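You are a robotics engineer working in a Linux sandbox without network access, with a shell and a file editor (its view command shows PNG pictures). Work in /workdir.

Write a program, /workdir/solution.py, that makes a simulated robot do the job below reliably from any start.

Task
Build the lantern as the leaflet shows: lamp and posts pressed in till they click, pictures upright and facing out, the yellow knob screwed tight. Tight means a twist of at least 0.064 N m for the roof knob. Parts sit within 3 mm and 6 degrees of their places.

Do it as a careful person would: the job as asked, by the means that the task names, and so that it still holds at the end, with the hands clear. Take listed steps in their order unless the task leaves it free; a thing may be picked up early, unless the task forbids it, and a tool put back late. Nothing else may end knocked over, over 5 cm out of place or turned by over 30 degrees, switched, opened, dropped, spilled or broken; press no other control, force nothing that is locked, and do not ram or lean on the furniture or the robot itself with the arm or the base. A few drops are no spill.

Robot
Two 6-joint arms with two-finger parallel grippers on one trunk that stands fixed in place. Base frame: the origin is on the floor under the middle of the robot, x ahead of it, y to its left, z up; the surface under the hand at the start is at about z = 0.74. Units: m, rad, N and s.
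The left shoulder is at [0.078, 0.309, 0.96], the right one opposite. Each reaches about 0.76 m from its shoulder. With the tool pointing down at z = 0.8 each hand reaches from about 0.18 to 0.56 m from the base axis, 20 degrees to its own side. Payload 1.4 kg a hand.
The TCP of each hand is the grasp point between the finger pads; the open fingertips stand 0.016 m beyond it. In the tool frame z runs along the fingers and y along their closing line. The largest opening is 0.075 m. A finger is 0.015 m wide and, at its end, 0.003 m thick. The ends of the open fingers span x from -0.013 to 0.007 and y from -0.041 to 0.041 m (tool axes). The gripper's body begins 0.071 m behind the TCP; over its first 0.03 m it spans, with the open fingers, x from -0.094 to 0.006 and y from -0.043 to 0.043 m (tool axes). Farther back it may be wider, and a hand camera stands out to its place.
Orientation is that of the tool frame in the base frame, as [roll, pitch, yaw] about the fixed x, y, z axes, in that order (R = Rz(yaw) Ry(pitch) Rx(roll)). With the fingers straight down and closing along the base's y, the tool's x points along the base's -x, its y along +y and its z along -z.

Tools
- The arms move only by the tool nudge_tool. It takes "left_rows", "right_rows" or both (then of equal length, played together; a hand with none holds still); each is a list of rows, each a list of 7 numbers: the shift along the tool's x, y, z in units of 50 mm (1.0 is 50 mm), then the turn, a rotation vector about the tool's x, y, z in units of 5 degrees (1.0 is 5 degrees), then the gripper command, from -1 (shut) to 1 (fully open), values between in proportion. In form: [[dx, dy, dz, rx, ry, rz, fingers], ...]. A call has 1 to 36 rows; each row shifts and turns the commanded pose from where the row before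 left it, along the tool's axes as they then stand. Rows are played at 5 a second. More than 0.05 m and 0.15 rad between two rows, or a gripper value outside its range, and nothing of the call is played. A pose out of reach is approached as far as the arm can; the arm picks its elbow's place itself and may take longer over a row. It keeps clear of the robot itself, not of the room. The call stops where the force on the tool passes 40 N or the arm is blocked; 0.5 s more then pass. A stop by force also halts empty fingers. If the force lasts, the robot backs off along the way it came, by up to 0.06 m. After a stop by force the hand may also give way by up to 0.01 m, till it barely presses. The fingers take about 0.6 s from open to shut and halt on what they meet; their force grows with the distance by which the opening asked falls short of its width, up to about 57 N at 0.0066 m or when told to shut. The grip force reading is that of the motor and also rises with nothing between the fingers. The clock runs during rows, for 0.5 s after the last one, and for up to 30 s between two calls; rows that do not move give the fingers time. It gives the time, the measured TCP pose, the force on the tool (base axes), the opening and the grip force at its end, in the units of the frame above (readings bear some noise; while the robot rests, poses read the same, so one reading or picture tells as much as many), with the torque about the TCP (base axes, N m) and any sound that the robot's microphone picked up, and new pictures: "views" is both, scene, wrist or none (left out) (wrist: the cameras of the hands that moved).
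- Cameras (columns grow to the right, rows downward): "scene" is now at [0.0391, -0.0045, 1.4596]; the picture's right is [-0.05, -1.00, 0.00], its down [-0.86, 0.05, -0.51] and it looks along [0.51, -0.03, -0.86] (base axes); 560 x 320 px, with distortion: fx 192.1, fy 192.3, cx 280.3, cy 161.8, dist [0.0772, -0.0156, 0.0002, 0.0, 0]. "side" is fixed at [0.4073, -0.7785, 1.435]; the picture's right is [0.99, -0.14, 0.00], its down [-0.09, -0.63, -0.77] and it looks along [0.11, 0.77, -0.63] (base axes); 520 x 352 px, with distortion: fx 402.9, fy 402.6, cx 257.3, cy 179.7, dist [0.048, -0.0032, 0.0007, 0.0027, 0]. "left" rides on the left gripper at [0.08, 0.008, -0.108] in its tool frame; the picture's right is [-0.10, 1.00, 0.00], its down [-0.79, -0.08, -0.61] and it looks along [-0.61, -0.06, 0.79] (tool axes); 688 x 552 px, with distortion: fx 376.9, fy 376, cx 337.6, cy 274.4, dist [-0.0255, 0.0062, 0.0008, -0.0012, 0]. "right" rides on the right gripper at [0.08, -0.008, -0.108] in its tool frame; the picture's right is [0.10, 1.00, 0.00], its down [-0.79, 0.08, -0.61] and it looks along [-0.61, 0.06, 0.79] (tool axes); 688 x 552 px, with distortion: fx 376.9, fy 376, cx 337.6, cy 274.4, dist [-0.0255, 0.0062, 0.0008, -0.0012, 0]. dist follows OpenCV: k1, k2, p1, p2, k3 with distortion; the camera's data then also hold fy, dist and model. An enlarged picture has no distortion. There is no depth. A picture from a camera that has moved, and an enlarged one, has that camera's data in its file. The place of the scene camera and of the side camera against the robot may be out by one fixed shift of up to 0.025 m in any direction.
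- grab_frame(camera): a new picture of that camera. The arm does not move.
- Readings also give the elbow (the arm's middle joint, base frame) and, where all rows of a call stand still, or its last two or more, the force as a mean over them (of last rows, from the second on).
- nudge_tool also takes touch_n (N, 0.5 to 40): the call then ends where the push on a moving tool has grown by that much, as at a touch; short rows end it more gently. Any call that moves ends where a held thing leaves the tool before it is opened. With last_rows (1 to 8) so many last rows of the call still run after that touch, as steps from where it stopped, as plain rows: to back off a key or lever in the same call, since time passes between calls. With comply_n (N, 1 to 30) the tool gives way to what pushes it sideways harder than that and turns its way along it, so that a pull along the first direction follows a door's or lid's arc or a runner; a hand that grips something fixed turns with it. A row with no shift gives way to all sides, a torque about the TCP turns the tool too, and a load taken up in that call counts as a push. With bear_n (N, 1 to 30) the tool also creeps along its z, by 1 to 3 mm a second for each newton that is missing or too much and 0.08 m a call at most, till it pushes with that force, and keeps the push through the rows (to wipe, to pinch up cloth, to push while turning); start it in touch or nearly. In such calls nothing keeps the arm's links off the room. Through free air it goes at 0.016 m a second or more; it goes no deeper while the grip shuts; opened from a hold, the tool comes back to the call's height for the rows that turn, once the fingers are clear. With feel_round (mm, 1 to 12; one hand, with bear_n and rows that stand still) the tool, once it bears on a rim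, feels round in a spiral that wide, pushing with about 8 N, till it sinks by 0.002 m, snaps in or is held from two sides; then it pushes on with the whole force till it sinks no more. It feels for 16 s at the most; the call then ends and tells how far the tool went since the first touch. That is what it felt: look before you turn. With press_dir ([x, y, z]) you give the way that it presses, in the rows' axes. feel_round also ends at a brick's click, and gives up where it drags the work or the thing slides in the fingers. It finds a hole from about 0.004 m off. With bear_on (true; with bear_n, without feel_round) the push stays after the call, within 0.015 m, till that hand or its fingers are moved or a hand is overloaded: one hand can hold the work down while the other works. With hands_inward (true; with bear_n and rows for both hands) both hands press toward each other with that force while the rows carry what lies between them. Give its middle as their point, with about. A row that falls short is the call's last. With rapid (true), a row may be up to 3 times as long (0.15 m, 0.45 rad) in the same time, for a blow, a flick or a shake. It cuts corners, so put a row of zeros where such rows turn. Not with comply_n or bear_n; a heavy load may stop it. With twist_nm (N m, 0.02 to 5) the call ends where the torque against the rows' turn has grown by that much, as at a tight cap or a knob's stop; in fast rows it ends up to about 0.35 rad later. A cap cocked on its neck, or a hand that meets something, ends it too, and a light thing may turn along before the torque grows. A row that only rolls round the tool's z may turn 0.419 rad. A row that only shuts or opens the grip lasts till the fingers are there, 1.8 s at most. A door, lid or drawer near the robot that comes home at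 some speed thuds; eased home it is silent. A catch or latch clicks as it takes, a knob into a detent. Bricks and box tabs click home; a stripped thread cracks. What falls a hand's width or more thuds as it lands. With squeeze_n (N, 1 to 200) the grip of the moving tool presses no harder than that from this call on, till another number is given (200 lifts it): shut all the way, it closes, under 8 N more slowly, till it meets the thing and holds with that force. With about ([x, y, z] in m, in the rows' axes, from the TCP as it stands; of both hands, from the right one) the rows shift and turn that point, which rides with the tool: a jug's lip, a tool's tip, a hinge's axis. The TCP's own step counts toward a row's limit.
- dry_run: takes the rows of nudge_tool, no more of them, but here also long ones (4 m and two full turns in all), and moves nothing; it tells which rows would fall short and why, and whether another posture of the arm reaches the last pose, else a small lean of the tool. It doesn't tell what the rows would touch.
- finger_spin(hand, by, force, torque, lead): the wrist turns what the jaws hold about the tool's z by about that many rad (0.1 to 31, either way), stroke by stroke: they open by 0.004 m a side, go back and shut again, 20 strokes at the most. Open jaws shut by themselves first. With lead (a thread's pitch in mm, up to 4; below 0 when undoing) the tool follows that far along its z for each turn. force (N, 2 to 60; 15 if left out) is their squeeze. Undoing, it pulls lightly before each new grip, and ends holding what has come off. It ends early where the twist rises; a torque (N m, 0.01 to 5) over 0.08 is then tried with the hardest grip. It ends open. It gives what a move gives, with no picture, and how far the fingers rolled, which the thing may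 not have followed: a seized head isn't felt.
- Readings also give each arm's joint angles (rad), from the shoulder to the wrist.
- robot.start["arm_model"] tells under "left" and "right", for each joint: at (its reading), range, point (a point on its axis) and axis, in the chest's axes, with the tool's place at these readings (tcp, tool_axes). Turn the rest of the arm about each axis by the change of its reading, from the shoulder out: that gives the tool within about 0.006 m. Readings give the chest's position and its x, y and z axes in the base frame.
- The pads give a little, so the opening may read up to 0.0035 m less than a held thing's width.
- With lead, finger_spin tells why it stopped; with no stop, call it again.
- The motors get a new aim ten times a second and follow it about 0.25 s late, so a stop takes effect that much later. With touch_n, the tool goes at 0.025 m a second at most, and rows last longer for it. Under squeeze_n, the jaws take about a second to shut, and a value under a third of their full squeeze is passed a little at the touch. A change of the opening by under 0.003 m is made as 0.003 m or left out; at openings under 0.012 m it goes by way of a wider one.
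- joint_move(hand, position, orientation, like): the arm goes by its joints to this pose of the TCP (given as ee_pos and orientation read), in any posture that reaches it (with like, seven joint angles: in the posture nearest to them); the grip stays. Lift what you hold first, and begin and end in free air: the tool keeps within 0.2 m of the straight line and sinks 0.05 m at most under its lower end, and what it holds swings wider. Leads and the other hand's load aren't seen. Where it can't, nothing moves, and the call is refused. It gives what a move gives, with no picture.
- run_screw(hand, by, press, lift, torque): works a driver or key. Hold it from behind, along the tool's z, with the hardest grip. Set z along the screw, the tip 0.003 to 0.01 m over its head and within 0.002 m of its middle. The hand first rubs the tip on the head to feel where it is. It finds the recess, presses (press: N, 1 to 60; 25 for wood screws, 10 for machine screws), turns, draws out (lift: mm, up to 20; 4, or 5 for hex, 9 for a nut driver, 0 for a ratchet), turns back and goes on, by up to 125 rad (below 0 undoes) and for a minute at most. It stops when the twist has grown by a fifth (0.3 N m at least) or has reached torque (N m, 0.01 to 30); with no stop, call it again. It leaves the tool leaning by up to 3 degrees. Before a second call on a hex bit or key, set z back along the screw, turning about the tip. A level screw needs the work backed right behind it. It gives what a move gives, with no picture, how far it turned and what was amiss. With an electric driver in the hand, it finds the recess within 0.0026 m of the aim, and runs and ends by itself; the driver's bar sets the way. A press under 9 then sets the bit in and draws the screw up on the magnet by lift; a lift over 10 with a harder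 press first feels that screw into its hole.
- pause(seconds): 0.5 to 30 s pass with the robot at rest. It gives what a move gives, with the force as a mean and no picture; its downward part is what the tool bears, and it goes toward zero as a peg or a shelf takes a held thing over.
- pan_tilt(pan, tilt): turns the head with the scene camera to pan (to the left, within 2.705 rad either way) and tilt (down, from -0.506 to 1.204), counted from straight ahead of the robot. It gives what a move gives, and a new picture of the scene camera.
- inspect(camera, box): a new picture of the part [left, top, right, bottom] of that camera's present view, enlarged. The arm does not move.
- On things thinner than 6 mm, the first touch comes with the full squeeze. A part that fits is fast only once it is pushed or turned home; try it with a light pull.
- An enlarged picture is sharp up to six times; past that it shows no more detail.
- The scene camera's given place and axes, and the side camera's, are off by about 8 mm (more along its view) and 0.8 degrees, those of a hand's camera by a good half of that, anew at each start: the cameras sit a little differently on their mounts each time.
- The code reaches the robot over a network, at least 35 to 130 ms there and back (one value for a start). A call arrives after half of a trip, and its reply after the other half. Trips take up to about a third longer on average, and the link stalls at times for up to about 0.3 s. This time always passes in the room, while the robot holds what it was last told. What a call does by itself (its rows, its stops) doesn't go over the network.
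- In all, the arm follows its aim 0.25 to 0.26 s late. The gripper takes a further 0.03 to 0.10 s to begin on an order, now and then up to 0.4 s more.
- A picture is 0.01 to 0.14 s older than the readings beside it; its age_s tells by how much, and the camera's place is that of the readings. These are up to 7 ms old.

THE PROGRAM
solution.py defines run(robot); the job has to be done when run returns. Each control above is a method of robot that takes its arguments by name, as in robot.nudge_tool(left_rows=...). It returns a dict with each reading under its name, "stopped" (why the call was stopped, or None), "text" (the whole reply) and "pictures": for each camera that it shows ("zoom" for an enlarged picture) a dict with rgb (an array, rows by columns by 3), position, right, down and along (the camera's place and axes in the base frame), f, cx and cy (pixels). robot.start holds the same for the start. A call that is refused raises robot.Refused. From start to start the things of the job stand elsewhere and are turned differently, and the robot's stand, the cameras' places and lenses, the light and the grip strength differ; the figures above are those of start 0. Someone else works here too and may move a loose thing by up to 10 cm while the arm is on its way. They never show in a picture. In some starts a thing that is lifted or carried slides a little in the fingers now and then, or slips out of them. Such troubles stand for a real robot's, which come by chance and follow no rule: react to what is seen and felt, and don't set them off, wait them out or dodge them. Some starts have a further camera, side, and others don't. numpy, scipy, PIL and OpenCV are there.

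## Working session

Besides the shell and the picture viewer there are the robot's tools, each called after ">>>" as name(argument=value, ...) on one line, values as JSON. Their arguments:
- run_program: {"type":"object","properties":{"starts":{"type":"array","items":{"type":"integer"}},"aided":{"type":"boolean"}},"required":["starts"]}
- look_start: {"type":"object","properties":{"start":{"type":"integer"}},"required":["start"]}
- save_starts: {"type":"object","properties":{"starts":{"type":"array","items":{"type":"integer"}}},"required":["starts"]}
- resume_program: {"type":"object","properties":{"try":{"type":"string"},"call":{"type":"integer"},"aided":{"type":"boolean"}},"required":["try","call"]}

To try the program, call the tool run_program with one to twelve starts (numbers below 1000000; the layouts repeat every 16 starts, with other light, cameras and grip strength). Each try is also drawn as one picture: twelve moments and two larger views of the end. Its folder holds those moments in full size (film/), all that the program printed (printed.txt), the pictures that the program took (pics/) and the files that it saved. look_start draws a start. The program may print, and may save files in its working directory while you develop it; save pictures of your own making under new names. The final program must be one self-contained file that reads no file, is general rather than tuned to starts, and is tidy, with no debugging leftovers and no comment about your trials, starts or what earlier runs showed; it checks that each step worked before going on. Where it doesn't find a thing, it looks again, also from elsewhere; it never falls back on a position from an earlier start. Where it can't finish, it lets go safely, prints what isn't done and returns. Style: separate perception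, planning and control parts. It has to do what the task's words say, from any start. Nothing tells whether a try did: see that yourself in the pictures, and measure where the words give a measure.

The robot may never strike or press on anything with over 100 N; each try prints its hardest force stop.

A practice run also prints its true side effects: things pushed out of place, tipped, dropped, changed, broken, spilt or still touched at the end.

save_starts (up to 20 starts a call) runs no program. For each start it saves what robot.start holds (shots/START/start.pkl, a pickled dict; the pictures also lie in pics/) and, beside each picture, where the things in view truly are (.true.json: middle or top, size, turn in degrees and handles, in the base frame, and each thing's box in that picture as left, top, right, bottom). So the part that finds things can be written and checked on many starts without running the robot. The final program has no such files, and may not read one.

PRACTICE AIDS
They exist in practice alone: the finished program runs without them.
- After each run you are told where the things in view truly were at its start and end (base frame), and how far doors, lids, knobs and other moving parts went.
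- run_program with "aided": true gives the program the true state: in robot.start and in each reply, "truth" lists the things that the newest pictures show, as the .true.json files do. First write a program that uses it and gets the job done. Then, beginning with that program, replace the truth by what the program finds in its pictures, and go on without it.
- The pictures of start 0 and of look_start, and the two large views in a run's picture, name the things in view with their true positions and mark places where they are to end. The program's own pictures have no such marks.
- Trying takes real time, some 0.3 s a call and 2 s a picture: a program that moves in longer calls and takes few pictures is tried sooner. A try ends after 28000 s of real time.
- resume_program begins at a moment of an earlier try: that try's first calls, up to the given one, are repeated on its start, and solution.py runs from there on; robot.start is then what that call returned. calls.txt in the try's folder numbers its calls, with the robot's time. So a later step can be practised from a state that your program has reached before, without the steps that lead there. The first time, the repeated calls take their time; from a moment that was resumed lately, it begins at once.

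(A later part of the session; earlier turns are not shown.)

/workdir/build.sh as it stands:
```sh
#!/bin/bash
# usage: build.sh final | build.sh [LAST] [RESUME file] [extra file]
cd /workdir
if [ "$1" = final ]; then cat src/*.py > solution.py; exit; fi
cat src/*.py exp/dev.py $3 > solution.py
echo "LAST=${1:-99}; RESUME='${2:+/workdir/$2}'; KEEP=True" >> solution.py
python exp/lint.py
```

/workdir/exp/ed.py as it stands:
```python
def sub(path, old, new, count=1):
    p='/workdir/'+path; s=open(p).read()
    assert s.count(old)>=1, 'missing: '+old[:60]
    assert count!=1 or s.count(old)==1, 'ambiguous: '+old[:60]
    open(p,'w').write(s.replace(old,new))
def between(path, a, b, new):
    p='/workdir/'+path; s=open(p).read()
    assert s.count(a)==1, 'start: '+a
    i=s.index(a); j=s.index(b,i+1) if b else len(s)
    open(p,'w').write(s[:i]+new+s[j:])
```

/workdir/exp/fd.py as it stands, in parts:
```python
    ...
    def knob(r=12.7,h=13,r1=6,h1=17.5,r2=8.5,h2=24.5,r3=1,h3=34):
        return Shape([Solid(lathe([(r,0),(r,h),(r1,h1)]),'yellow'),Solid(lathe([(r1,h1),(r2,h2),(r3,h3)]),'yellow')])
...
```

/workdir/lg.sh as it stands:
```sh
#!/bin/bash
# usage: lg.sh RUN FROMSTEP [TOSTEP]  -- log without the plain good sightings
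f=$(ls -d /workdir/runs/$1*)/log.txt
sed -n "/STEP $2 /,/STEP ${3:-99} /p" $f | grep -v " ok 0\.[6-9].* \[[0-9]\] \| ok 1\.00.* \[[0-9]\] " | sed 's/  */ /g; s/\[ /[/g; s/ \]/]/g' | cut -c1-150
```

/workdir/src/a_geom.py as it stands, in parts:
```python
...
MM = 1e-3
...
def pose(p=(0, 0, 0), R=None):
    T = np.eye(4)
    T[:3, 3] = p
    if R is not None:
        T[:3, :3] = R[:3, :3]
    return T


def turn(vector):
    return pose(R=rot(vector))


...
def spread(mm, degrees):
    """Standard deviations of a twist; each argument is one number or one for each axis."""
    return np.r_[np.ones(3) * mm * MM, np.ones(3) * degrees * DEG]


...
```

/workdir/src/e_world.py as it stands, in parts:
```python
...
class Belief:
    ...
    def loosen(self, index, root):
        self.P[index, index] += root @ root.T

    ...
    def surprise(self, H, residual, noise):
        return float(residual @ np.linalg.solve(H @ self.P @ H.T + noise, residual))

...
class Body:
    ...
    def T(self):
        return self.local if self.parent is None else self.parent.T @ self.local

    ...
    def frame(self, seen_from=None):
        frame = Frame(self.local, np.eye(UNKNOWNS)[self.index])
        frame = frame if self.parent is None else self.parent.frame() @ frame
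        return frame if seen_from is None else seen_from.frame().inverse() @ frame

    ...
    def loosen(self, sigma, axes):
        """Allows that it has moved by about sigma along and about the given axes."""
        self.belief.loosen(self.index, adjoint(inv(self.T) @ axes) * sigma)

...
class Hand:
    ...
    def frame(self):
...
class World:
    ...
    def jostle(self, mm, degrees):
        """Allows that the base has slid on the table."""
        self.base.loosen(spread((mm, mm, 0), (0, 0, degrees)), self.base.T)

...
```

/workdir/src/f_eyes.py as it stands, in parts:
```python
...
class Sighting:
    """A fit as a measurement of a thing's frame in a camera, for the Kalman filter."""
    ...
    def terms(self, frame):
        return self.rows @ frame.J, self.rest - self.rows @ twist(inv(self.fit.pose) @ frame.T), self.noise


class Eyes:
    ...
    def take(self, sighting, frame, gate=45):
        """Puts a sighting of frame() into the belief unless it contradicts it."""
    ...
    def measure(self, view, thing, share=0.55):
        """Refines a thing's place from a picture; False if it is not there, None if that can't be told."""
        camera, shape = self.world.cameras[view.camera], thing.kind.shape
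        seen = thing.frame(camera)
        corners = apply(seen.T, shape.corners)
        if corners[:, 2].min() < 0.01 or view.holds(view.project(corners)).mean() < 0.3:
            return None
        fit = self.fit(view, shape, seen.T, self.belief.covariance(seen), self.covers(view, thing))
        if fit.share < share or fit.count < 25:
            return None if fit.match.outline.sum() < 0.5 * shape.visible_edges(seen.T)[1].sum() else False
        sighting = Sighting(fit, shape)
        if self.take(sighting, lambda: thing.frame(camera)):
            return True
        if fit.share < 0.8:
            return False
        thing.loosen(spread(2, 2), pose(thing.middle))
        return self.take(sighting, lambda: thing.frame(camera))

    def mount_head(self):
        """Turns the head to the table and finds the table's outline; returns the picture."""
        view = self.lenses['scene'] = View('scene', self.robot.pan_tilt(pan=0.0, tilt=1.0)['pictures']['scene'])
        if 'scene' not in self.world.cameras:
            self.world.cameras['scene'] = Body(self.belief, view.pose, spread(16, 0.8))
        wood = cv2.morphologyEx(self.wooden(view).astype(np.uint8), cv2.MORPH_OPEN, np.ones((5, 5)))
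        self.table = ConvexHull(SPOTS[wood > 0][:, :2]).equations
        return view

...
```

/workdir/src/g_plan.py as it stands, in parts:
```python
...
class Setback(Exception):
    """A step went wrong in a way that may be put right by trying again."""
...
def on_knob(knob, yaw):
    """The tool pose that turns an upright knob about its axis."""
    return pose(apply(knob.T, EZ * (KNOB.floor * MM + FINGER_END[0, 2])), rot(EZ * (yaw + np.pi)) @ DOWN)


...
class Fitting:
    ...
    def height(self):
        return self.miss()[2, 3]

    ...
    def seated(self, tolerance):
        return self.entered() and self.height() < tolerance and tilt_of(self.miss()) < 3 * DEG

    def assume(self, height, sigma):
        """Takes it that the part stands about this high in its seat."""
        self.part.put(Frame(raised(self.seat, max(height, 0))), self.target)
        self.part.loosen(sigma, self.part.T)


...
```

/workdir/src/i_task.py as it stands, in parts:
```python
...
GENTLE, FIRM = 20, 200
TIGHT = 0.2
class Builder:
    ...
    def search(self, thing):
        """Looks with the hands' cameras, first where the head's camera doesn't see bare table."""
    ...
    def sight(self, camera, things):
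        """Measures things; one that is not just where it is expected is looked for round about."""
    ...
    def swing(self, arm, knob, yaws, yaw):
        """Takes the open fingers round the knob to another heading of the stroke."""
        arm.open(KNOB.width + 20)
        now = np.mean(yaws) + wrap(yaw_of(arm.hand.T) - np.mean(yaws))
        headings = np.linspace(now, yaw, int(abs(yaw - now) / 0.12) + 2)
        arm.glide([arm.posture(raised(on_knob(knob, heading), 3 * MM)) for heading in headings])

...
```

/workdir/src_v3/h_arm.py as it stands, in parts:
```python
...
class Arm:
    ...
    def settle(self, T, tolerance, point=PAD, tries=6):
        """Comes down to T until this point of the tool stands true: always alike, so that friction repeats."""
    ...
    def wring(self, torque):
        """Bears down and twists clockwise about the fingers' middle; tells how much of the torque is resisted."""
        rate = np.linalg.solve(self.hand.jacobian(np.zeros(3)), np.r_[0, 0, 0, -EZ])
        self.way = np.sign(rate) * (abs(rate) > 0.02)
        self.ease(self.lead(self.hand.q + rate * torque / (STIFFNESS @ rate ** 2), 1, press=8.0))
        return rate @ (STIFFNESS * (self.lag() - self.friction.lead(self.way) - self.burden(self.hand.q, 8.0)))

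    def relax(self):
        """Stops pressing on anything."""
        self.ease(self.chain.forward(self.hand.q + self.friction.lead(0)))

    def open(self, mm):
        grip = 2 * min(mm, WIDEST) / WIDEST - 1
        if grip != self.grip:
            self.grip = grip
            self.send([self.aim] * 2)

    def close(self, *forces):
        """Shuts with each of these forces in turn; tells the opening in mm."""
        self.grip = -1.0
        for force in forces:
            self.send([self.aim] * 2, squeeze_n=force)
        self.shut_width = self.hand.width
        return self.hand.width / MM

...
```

```bash
cd /workdir && ./lg.sh 043_start103 14 | grep -v "^\[[0-9]*\]     v" | tail -60; echo ------; ./lg.sh 043_start104 14 | grep -v "^\[[0-9]*\]     v" | tail -40
```

```text
[482] settle [3.3 1.9] [-1.8 -0.4 -0.9] [0.4 0.6 0.4]
[484] settle [0.3] [-0.1 -0.3 -2.2] [-0.1 -0.1 0.3]
[487] closed 24.8 
[489] hold w 24.8 [-0.1 -0.3 0. 0.2 0.2 0.3] [True]
[492] hold w 24.8 [0.1 0.1 -0.2 0.3 -0. -0.5] [True]
[493] settle [0.9] [-0.6 0. 0.1] [0.1 0.1 -0.2]
[501] PLAN knob from [361.4 282.8 757.4] left w25 c=2.0 tilt 0 yaw -63 -> [280.1 -65.6 904.4] 0.2s
[506] settle [0.1] [-0. -0.8 -0.5] [-0. 0.2 -0.4]
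[508] settle [0.3] [0.1 0.2 0.7] [-0. -0.1 0.2]
[511] closed 24.7 
[513] hold w 24.7 [0.3 -0.1 -0.2 -0.2 0.3 -1.1] [True]
[515] watch [3. 2.2 25. 0.2 0.2 0.5] aside 3.0
[517] settle [1.2 0.] [-0. -0. 0.4] [-0. 0. 0.1]
[518] watch [-0.9 0.2 14.1 0. 0.1 0.1] aside 0.9
[520] push 3 [-0.2 0.5 -1.7]
[521] push 5 [-0.7 -0.3 -0.1]
[522] watch [-0.3 -0.2 7.5 -0.2 0.3 -0.4] aside 0.3
[526] left True False [-0.2 -0.1 8.1 0. 0.1 -0.]
[526] PLAN knob from [279.6 -66. 930.7] right w25 c=0.8 tilt 0 yaw -60 -> [279.6 -66. 912.9] 0.1s
[532] settle [1.2 0.1] [0.1 -0.1 0.3] [0.1 -0.3 -0.1]
[534] settle [0.6] [-0.5 -0.6 -0.9] [-0.2 0.1 -0.2]
[536] settle [0.9] [0.7 0.4 -0.2] [0. -0.2 -0.1]
[536] stroke 35
[540] settle [0.9] [-1.2 0.4 0.2] [0.2 0.1 0.]
[541] closed 25.3 [0. 0. 62.]
[547] closed 25.2 [0. 0. 61.5]
[554] settle [0.4 1.1] [-0.6 1. -0.4] [0. 0.1 0.5]
[555] closed 24.9 [0. 0. 60.9]
[562] settle [1. 0.7] [-0.5 0.4 1.] [0.2 -0.1 0.3]
[563] closed 24.5 [0. 0.1 60.3]
[570] settle [0.5 0.4] [-0.3 0.3 0.6] [-0.2 -0.2 0.7]
[571] closed 24.4 [0. 0.1 59.6]
[578] settle [0.8 0.3] [-0. 0.2 -0.9] [0.1 -0. 0.4]
[579] closed 24.7 [0. 0.1 58.9]
[586] settle [0.4 0.8] [0.6 -0.6 -0.6] [0.3 0. 0.3]
[587] closed 25.0 [0. 0. 58.3]
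[594] settle [1.2 1.1] [0.6 -0.9 -1.] [0.1 0.3 0.1]
[595] closed 25.1 [0.1 0.1 57.7]
[602] settle [0.8 1.2] [-1.2 -0. -0.8] [0. 0.2 0.4]
[603] closed 25.1 [0. 0. 57.]
[610] settle [0.5 0.6] [-0. -0.6 -0.2] [0.1 0.1 0.3]
[611] closed 25.2 [0.1 0. 56.3]
[618] settle [0.9 0.1] [-0.1 0.1 -0.7] [0.1 0.1 0.3]
[619] closed 25.1 [0. 0.1 55.7]
[620] >> nudge_tool ['stopped in row 33 (right hand): the torque grew by the amount asked; the commanded pose is now the measured one']
[621] SETBACK the right arm was stopped: stopped in row 33 (right hand): the torque grew by th
[622] closed 24.9 [0. 0.1 55.7]
[623] wring 0.01 moved 12 mrad
[624] wring 0.13 moved 9 mrad
[625] wring 0.07 moved 8 mrad
[626] wring 0.03 moved 9 mrad
[627] wring 0.02 moved 11 mrad
[628] wring -0.03 moved 10 mrad
[629] wring 0.01 moved 11 mrad
[630] wring -0.07 moved 10 mrad
[631] wring 0.00 moved 9 mrad
[632] wring 0.13 moved 3 mrad
[633] wring 0.22 moved 0 mrad
[634] wring 0.18 moved 2 mrad
[638] ALL DONE
------
[555] watch [0.4 2.5 24.6 0.8 0.4 -0.2] aside 2.5
[557] settle [0.8 0.5] [0.4 0.1 0.] [0.5 0.7 -0.5]
[558] watch [0.6 -0.2 14. 0.6 0.7 -0.5] aside 0.6
[560] push 3 [-0. 0.2 -0.4]
[561] push 5 [-0. -0.4 -0.3]
[562] watch [-0.2 -0.4 7.8 0.6 0.3 -0.9] aside 0.4
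[566] left True False [-0.2 -0. 8.3 0. 0. -0.]
[566] PLAN knob from [279.5 -69.6 930.9] right w25 c=0.9 tilt 0 yaw -59 -> [279.4 -69.6 913.1] 0.1s
[570] settle [1.8] [-1.6 -1.3 -1.7] [-0.3 0.2 0.2]
[572] settle [0.6] [-0.8 -0.2 0.7] [-0.1 -0.1 0.1]
[573] v300 right knob ok 0.55/138 [2] [-0.2 0.5 -0.4] [-0. 0.1 -0.]
[573] stroke 35
[577] settle [1.3] [-1.1 -0.3 -0.] [0.3 0.5 -0.6]
[578] closed 25.2 [-0. 0.1 62.2]
[585] settle [1.2 1.2] [0.9 -0.9 -0.1] [-0.1 0.3 -0.1]
[586] closed 25.2 [-0.1 0. 61.7]
[593] settle [1. 0.4] [0.4 -0.1 0.4] [0.2 -0.1 0.]
[594] closed 24.8 [-0.1 0. 61.]
[600] settle [0.1] [-1. 1. -0.1] [-0.1 0.1 0.5]
[601] closed 24.4 [-0.1 0. 60.3]
[607] settle [0.5] [-0.8 0.6 -0.2] [0.1 -0.1 0.6]
[608] closed 24.4 [-0. 0. 59.7]
[615] settle [0.2 0.5] [-0.4 0.3 0.6] [-0.1 -0.2 0.1]
[616] closed 24.6 [-0.1 0. 59.]
[622] settle [1.] [-1.3 -0. -0.5] [-0.1 0. 0.4]
[623] closed 24.8 [-0.1 0.1 58.3]
[629] settle [0.7] [-0.4 0.7 0.6] [0.1 0.2 0.3]
[630] closed 25.0 [-0.1 0. 57.8]
[636] closed 25.2 [-0.1 0.1 57.2]
[642] settle [1.3] [-1.3 -0.3 0.3] [-0.1 0.2 0.4]
[643] closed 25.2 [-0.1 0. 56.5]
[649] settle [0.7] [-1.1 0.3 0.8] [0. -0.2 0.9]
[650] closed 25.2 [-0.1 0. 55.8]
[656] closed 24.8 [-0.1 0. 55.2]
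[657] >> nudge_tool ['stopped in row 26 (right hand): the torque grew by the amount asked; the commanded pose is now the measured one']
[658] SETBACK the right arm was stopped: stopped in row 26 (right hand): the torque grew by th
[659] closed 24.4 [-0.1 0. 55.2]
[660] wring 0.15 moved 4 mrad
[661] wring 0.18 moved 1 mrad
[665] ALL DONE
```

```bash
cd /workdir && sed -n 305,350p src/g_plan.py; cat exp/ed.py; cat /tmp/g2.py
```

```text
        spaces = [space for space in self.spaces(thing) if space.hand is thing.parent]
        return Transfer(spaces, thing.kind, goals, rise).ending(spaces[0], thing.local, width)

    def stroke(self, hand, knob):
        """The headings through which a hand at the knob can turn it clockwise without letting go."""
        space, yaws = Space(self.world, hand), [yaw_of(hand.T)]
        for step in (STROKE_STEP, -STROKE_STEP):
            while len(yaws) < 50 and space.room(hand.inverse(on_knob(knob, yaws[-1] + step))) > 0.05:
                yaws.append(yaws[-1] + step)
            yaws.reverse()
        spare = max(len(yaws) - 35, 0)
        return yaws[::-1][spare // 2:][:35]

    def nearest_hand(self, point):
        return min(self.world.hands.values(), key=lambda hand: norm(hand.chain.foot - point))

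    def likely_sites(self, count=24):
        """Poses of the base, each with a rough cost: between the arms, and clear of the edge and the fixed things."""
        world = self.world
        roomy = (world.elbow_room > 0.065) & (np.indices(world.elbow_room.shape).sum(0) % 2 == 0)
        grid, foot = SPOTS[roomy], self.nearest_hand(world.panel_rack.middle).chain.foot
        cost = ((np.linalg.norm((grid - foot)[:, :2], axis=1) - 0.3) / 0.04) ** 2 + (grid[:, 1] / 0.15) ** 2
        cost += shortfall(world.elbow_room[roomy], 0.09) + shortfall(ROBOT_STAND.distance(grid), 0.11)
        sites = []
        for way in (turn(EZ * yaw * DEG) @ BASE.rests[0] for yaw in (0, 22.5, 45, 67.5)):
            outline = grid[:, None] + apply(way, BASE.bulk.skin(0.03))
            gap = np.min([flat_distance(outline, thing) - 0.1 * thing.kind.shape.radius for thing in world.known()
                          if thing.kind in (LEAFLET, POST_RACK, PANEL_RACK, STAND)], axis=(0, 2))
            sites += zip(cost + shortfall(gap, 0.02) + 100 * (gap < 0.008), [pose(spot) @ way for spot in grid])
        return sorted(sites, key=lambda site: site[0])[:count]

    def choose_site(self):
        """Settles where to build, so that each seat is in easy reach from its rack."""
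        world = self.world
        parts = world.posts + world.panels
        spaces = [self.spaces(part, *world.loose) for part in parts]
        seats = [POST_SEATS[k:k + 4] for k in range(0, 16, 4)] + [[seat] for seat in PANEL_SEATS]

        def effort(site):
            transfers = [Transfer(space, part.kind, site @ np.array(seat), part.kind.depth * MM)
                         for part, space, seat in zip(parts, spaces, seats)]
            return sum(min(transfer.direct(part.T).cost, 9) for part, transfer in zip(parts, transfers))

        self.site = min(self.likely_sites(), key=lambda site: site[0] + effort(site[1]))[1]

    def viewpoints(self, hand, point, margin, ranges=(0.24, 0.32, 0.42)):
def sub(path, old, new, count=1):
    p='/workdir/'+path; s=open(p).read()
    assert s.count(old)>=1, 'missing: '+old[:60]
    assert count!=1 or s.count(old)==1, 'ambiguous: '+old[:60]
    open(p,'w').write(s.replace(old,new))
def between(path, a, b, new):
    p='/workdir/'+path; s=open(p).read()
    assert s.count(a)==1, 'start: '+a
    i=s.index(a); j=s.index(b,i+1) if b else len(s)
    open(p,'w').write(s[:i]+new+s[j:])
import glob,re,numpy as np
for f in sorted(glob.glob('/workdir/runs/04[03]*/log.txt')):
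    out=[]; cur=None
    for l in open(f):
        if 'PLAN panel' in l: cur=[]; held=False
        if cur is None: continue
        if 'closed' in l: held=True
        if 'push' in l and held: held=False
        m=re.search(r'panel ok \S+ \[(\d+)',l)
        if m and held: cur.append(m[1])
        if ' watch' in l: h=float(re.search(r'watch \[(.*)\]',l)[1].split()[2])
        if ' push' in l: h+=float(re.search(r'\d \[(.*)\]',l)[1].split()[2])
        if 'left True' in l or 'left False' in l: out.append(','.join(cur[:5])+'>%.1f'%h); cur=None
    print(f.split('/')[3],' | '.join(out))
```

```bash
cd /workdir && grep -n "BOSS" src/c_parts.py | head; cat > /tmp/k.py <<'E'
import glob,re
for f in sorted(glob.glob('/workdir/runs/0[34][0-9]*/log.txt')):
    if f.split('/')[3][:3] not in ('039','040','042','043'): continue
    z=None; out=[]; on=False
    for l in open(f):
        if ' stroke ' in l: on=True; out.append('S'+l.split()[-1])
        if not on: continue
        m=re.search(r'closed \S+ \[(.*)\]',l)
        if m: z=float(m[1].split()[2])
        m=re.search(r'>> nudge_tool \[.stopped in row (\d+)',l)
        if m: out.append('stop z%.1f r%s est %.2f'%(z,m[1],z-0.65*int(m[1])/35))
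        m=re.search(r'wring (\S+) moved (\S+)',l)
        if m: out.append(m[1]+'/'+m[2])
    print(f.split('/')[3],' '.join(out))
E
python /tmp/k.py
```

```text
9:BOSS = 54.3
64:    teal = [block(131.5, 131.5, (SKIRT, 10.55)), block(26, 26, (38, BOSS))] + walls
66:                 + [Solid(lathe([(4, BOSS), (4, 63.5), (3, 65.3)], 24), 'grey')], spacing=3 * MM)
93:                                                 block(26, 26, (38, BOSS)), block(8, 8, (BOSS, 65))], [np.eye(4)], 4,
039_start16 S35 stop z55.2 r27 est 54.70 0.13/5 0.16/2 0.19/0 0.20/0
039_start18 S35 stop z55.1 r31 est 54.52 0.11/6 0.19/0 0.18/0 0.18/0
039_start20 S35 stop z55.3 r30 est 54.74 0.00/10 0.15/2 0.17/0 0.16/2
039_start22 S35 stop z55.2 r31 est 54.62 -0.10/9 -0.09/5 0.11/4 -0.04/9 -0.06/11 -0.05/10 -0.12/14 0.04/9 0.01/12 -0.01/14 -0.14/19 -0.01/14 stop z54.7 r3 est 54.64 0.06/4 0.16/1 0.20/0 0.20/0
039_start24 S35 stop z54.9 r3 est 54.84 -0.26/7 0.15/4 -0.09/10 0.13/5 0.22/0 0.22/0
039_start25 S35 stop z55.3 r35 est 54.65 0.11/11 0.18/1 0.15/0 0.18/0
039_start26 S35 stop z54.6 r3 est 54.54 0.09/5 0.01/9 -0.02/11 -0.12/14 0.07/9 0.02/11 -0.09/14 0.07/10 0.01/9 0.03/10 -0.06/12 -0.19/18 stop z54.5 r2 est 54.46 0.14/5 0.10/4 0.15/0 0.19/1
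039_start27 
039_start28 
039_start29 S35 -0.05/5 -0.15/9 -0.33/18 0.03/8 -0.07/9 -0.45/19 -0.09/8 -0.20/12 -0.24/9 -0.16/5 -0.04/7 -0.17/4 0.15/4 -0.01/1 0.19/0 0.17/2
039_start30 S35 stop z55.2 r27 est 54.70 0.07/14 0.05/13 0.08/10 0.14/6 0.15/7 0.13/9 0.17/8 0.03/15 0.08/14 0.05/12 0.11/13 0.09/12 stop z54.7 r3 est 54.64 0.03/10 0.10/7 0.19/2 0.21/0
039_start31 S35 stop z55.2 r33 est 54.59 0.13/5 0.18/4 0.20/0 0.20/0
040_start33 S35 stop z54.8 r4 est 54.73 -0.03/7 0.11/7 0.20/0 0.20/0
040_start35 S35 stop z55.2 r29 est 54.66 0.16/7 0.18/1
040_start37 S35 stop z55.1 r28 est 54.58 0.06/4 0.22/1 0.21/0 0.20/0
040_start38 S35 stop z54.7 r3 est 54.64 0.04/7 0.04/7 0.19/0 0.19/0
040_start39 
040_start40 S35 stop z55.0 r28 est 54.48 -0.10/9 -0.08/7 0.01/5 0.02/7 0.02/7 0.18/2 -0.02/9 0.03/8 0.15/6 0.04/8 0.09/6 0.06/8 stop z54.6 r3 est 54.54 -0.01/5 0.19/2 0.08/0 0.20/0 0.20/0 0.20/-0
040_start41 S35 stop z55.1 r32 est 54.51 0.05/12 0.18/4 0.15/2 0.20/2
040_start43 S35 stop z55.1 r28 est 54.58 0.09/9 0.09/4 0.23/0 0.20/1
040_start44 S35 stop z55.2 r35 est 54.55 0.05/5 0.08/3 0.17/-0 0.20/0
040_start45 S35 stop z55.2 r31 est 54.62 0.12/6 -0.07/5 0.21/-0 0.20/0
040_start46 S35 stop z55.2 r34 est 54.57 0.10/5 0.20/0 0.13/2 0.18/0 0.19/0 0.19/-0
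040_start47 S35 stop z55.2 r32 est 54.61 0.09/5 0.20/1 0.21/0 0.21/0
042_start39 S35 stop z55.1 r32 est 54.51 0.05/11 0.20/1 0.19/2 0.20/0
042_start41 S35 stop z55.1 r26 est 54.62 0.17/5 0.19/2
042_start48 S35 stop z55.1 r32 est 54.51 0.03/5 0.05/2 0.21/-0 0.20/0
042_start49 S35 stop z55.1 r33 est 54.49 0.13/6 0.07/2 0.08/-0 0.23/-0 0.19/1 0.18/1
042_start51 
042_start52 S35 stop z55.1 r28 est 54.58 -0.11/10 -0.08/7 0.12/2 0.19/2 0.20/0 0.19/0
042_start53 S35 stop z54.6 r3 est 54.54 -0.30/9 -0.04/13 -0.18/15 -0.22/16 -0.31/25 -0.31/21 -0.38/23 -0.28/19 -0.04/11 -0.19/17 -0.32/23 -0.13/16 stop z54.5 r5 est 54.41 -0.05/7 0.02/2 0.20/-0 0.21/0
042_start54 
042_start58 S35 stop z55.2 r29 est 54.66 0.17/3 0.19/2
042_start59 S35 stop z54.7 r3 est 54.64 -0.07/9 0.10/7 0.02/7 -0.10/14 0.10/5 0.04/7 0.14/4 -0.10/10 -0.15/13 0.18/3 0.08/5 0.17/2 stop z54.6 r3 est 54.54 -0.05/7 0.17/3 0.14/2 0.15/-0
043_start100 S35 stop z54.6 r7 est 54.47 0.09/9 0.19/2 0.20/0 0.21/0
043_start101 S35 stop z55.2 r35 est 54.55 -0.15/15 0.01/18 -0.20/21 -0.16/20 -0.05/9 0.02/8 0.01/6 -0.09/11 0.16/3 0.20/1
043_start102 S35 stop z54.6 r3 est 54.54 -0.06/19 0.04/12 0.17/4 0.20/-0
043_start103 S35 stop z55.7 r33 est 55.09 0.01/12 0.13/9 0.07/8 0.03/9 0.02/11 -0.03/10 0.01/11 -0.07/10 0.00/9 0.13/3 0.22/0 0.18/2
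043_start104 S35 stop z55.2 r26 est 54.72 0.15/4 0.18/1
043_start105 S35 stop z55.1 r31 est 54.52 0.03/10 0.20/0 0.18/-0 0.21/0
043_start106 S35 stop z55.2 r28 est 54.68 0.11/10 0.13/1 0.23/0 0.18/1
043_start107 S35 stop z54.6 r3 est 54.54 0.03/7 0.04/3 0.15/2 -0.03/11 0.14/1 0.19/0 0.19/0 0.19/0
043_start108 S35 stop z54.5 r5 est 54.41 0.09/7 0.17/-0 0.17/0 0.18/0
043_start109 S35 stop z55.2 r28 est 54.68 0.17/5 0.17/0
043_start110 S35 stop z55.2 r30 est 54.64 0.13/8 0.20/-0 0.18/0 0.18/2
043_start111 S35 stop z55.3 r34 est 54.67 0.13/7 0.20/0 0.19/1 0.19/0
```

```bash
cd /workdir && ls runs/043_start104 | grep -v "^v[0-9]\|^s[0-9]" | head -40; cat runs/043_start104/printed.txt | head; tail -12 runs/043_start104/calls.txt | cut -c1-250
```

```text
calls.txt
film
film.png
fits.pkl
log.txt
pics
printed.txt
solution.py
state_123.pkl
state_198.pkl
state_229.pkl
state_269.pkl
state_299.pkl
state_326.pkl
state_361.pkl
state_37.pkl
state_38.pkl
state_394.pkl
state_428.pkl
state_459.pkl
state_494.pkl
state_665.pkl
Setback: the right arm was stopped: stopped in row 13 (right hand): the held thing left the tool; the commanded pose is now the measured one
END real 2203s cpu 73s
655 1452.3 s inspect
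656 1455.2 s nudge_tool
657 1465.0 s nudge_tool
658 1465.8 s joint_move
659 1467.3 s nudge_tool
660 1468.7 s nudge_tool
661 1470.1 s nudge_tool
662 1471.5 s nudge_tool
663 1472.7 s nudge_tool
664 1475.6 s nudge_tool
665 1478.0 s nudge_tool
666 1483.5 s nudge_tool
```

```bash
cd /workdir && cat > /tmp/e1.py <<'E'
exec(open('/workdir/exp/ed.py').read())
between('src/i_task.py', "        heights = []\n", "        self.swing(arm, knob, yaws, home)", '''        heights, resisted = [], False
        while not knob.fitted:
            self.swing(arm, knob, yaws, yaws[0])
            fitting.assume(fitting.height(), spread((0.2, 0.2, 1), 0.3))
            self.world.jostle(0.5, 1)
            knob.known = self.sight(arm.side, [fitting.target, knob])[1] is not False
            heights.append(fitting.height())
            if not knob.known or len(heights) > 5 and heights[-1] > heights[-6] - 0.4 * MM:
                raise Setback('the knob does not go down')
            arm.settle(on_knob(knob, yaws[0]), 1.5 * MM, np.zeros(3))
            if resisted and fitting.seated(1 * MM):
                arm.close(15, FIRM)
                knob.fitted = any(all(arm.wring(TIGHT) > 0.7 * TIGHT for _ in range(3)) for _ in range(12))
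                self.world.jostle(1, 3)
            if not knob.fitted:
                arm.close(15)
                resisted = arm.turn([on_knob(knob, yaw) for yaw in yaws[1:]])
                self.world.jostle(3 * resisted, 5 * resisted)
            arm.relax()
''')
E
python /tmp/e1.py; sed -n '/def screw/,/def swing/p' src/i_task.py
```

```text
    def screw(self, fitting):
        """Turns the knob down its stud, stroke by stroke, till it is seated and resists a firm twist."""
        knob = fitting.part
        arm = self.reach_for(knob, self.planner.next_move(knob, [knob.T]))
        yaws, home = self.planner.stroke(arm.hand, knob), yaw_of(arm.hand.T)
        heights, resisted = [], False
        while not knob.fitted:
            self.swing(arm, knob, yaws, yaws[0])
            fitting.assume(fitting.height(), spread((0.2, 0.2, 1), 0.3))
            self.world.jostle(0.5, 1)
            knob.known = self.sight(arm.side, [fitting.target, knob])[1] is not False
            heights.append(fitting.height())
            if not knob.known or len(heights) > 5 and heights[-1] > heights[-6] - 0.4 * MM:
                raise Setback('the knob does not go down')
            arm.settle(on_knob(knob, yaws[0]), 1.5 * MM, np.zeros(3))
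            if resisted and fitting.seated(1 * MM):
                arm.close(15, FIRM)
                knob.fitted = any(all(arm.wring(TIGHT) > 0.7 * TIGHT for _ in range(3)) for _ in range(12))
                self.world.jostle(1, 3)
            if not knob.fitted:
                arm.close(15)
                resisted = arm.turn([on_knob(knob, yaw) for yaw in yaws[1:]])
                self.world.jostle(3 * resisted, 5 * resisted)
            arm.relax()
        self.swing(arm, knob, yaws, home)
        arm.rise(APPROACH)

    def swing(self, arm, knob, yaws, yaw):
```

```bash
cd /workdir && cat > /tmp/e1.py <<'E'
exec(open('/workdir/exp/ed.py').read())
between('src/i_task.py', "            if resisted and fitting.seated(1 * MM):\n", "            arm.relax()\n        self.swing(arm, knob, yaws, home)", '''            arm.close(15)
            if resisted and fitting.seated(1 * MM):
                arm.close(FIRM)
                knob.fitted = any(all(arm.wring(TIGHT) > 0.7 * TIGHT for _ in range(3)) for _ in range(12))
                resisted = False
            else:
                resisted = arm.turn([on_knob(knob, yaw) for yaw in yaws[1:]])
''')
sub('src/i_task.py', '''            self.world.jostle(0.5, 1)
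            knob.known =''', '''            self.world.jostle(*((3, 5) if resisted or fitting.seated(1 * MM) else (0.5, 1)))
            knob.known =''')
E
python /tmp/e1.py; sed -n '/def screw/,/def swing/p' src/i_task.py; cat src/a_geom.py | sed -n 1,94p
```

```text
    def screw(self, fitting):
        """Turns the knob down its stud, stroke by stroke, till it is seated and resists a firm twist."""
        knob = fitting.part
        arm = self.reach_for(knob, self.planner.next_move(knob, [knob.T]))
        yaws, home = self.planner.stroke(arm.hand, knob), yaw_of(arm.hand.T)
        heights, resisted = [], False
        while not knob.fitted:
            self.swing(arm, knob, yaws, yaws[0])
            fitting.assume(fitting.height(), spread((0.2, 0.2, 1), 0.3))
            self.world.jostle(*((3, 5) if resisted or fitting.seated(1 * MM) else (0.5, 1)))
            knob.known = self.sight(arm.side, [fitting.target, knob])[1] is not False
            heights.append(fitting.height())
            if not knob.known or len(heights) > 5 and heights[-1] > heights[-6] - 0.4 * MM:
                raise Setback('the knob does not go down')
            arm.settle(on_knob(knob, yaws[0]), 1.5 * MM, np.zeros(3))
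            arm.close(15)
            if resisted and fitting.seated(1 * MM):
                arm.close(FIRM)
                knob.fitted = any(all(arm.wring(TIGHT) > 0.7 * TIGHT for _ in range(3)) for _ in range(12))
                resisted = False
            else:
                resisted = arm.turn([on_knob(knob, yaw) for yaw in yaws[1:]])
            arm.relax()
        self.swing(arm, knob, yaws, home)
        arm.rise(APPROACH)

    def swing(self, arm, knob, yaws, yaw):
"""Builds the picture lantern: lamp, posts, panels, roof and knob, in the leaflet's order."""
import re
from contextlib import suppress
from dataclasses import dataclass, replace
from functools import lru_cache, partial
from itertools import product, repeat

import cv2
import numpy as np
from scipy.spatial import ConvexHull
from scipy.spatial.transform import Rotation

EX, EY, EZ = np.eye(3)
DEG = np.pi / 180
MM = 1e-3


# ---------------------------------------------------------------- geometry

def unit(v):
    v = np.asarray(v, float)
    return v / np.maximum(np.linalg.norm(v, axis=-1, keepdims=True), 1e-12)


def norm(v):
    return float(np.linalg.norm(v))


def wrap(angle, period=2 * np.pi):
    return (angle + period / 2) % period - period / 2


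def rot(vector):
    return cv2.Rodrigues(np.asarray(vector, float))[0]


def rotvec(R):
    return Rotation.from_matrix(R[:3, :3]).as_rotvec()


def pose(p=(0, 0, 0), R=None):
    T = np.eye(4)
    T[:3, 3] = p
    if R is not None:
        T[:3, :3] = R[:3, :3]
    return T


def turn(vector):
    return pose(R=rot(vector))


def inv(T):
    return pose(-T[:3, :3].T @ T[:3, 3], T[:3, :3].T)


def apply(T, points):
    return np.asarray(points, float) @ T[:3, :3].T + T[:3, 3]


def twist(T):
    """Shift and rotation vector of a pose, as six numbers."""
    return np.r_[T[:3, 3], rotvec(T)]


def untwist(x):
    return pose(x[:3], rot(x[3:]))


def raised(T, height):
    return pose(EZ * height) @ T


def adjoint(T):
    A = np.kron(np.eye(2), T[:3, :3])
    A[:3, 3:] = cross(T[:3, 3], T[:3, :3])
    return A


def spread(mm, degrees):
    """Standard deviations of a twist; each argument is one number or one for each axis."""
    return np.r_[np.ones(3) * mm * MM, np.ones(3) * degrees * DEG]


def blend(A, B, s):
    return A @ untwist(s * twist(inv(A) @ B))


def yaw_of(T):
    return float(np.arctan2(T[1, 0], T[0, 0]))


def tilt_of(T):
    return float(np.arccos(np.clip(T[2, 2], -1, 1)))
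```

```bash
cd /workdir && cat > /tmp/e2.py <<'E'
exec(open('/workdir/exp/ed.py').read())
sub('src/f_eyes.py', '''        sighting = Sighting(fit, shape)
        if self.take(sighting, lambda: thing.frame(camera)):
''', '''        sighting = Sighting(fit, shape)
        if isinstance(thing.parent, Hand) and self.has_slid(sighting, thing, seen):
            thing.loosen(spread((0, 0, 5), 0), pose(thing.middle))
        if self.take(sighting, lambda: thing.frame(camera)):
''')
sub('src/f_eyes.py', '''    def mount_head(self):
''', '''    def has_slid(self, sighting, part, seen):
        """Whether a held part's sliding down in the fingers explains a sighting far better."""
        H, residual, noise = sighting.terms(seen)
        effect = sighting.rows[:, :3] @ part.T[2, :3] * 5 * MM
        still, slid = (self.belief.surprise(H, residual, noise + k * np.outer(effect, effect)) for k in (0, 1))
        return still - slid > 13

    def mount_head(self):
''')
E
python /tmp/e2.py; ./build.sh
```

```text
(no output)
```

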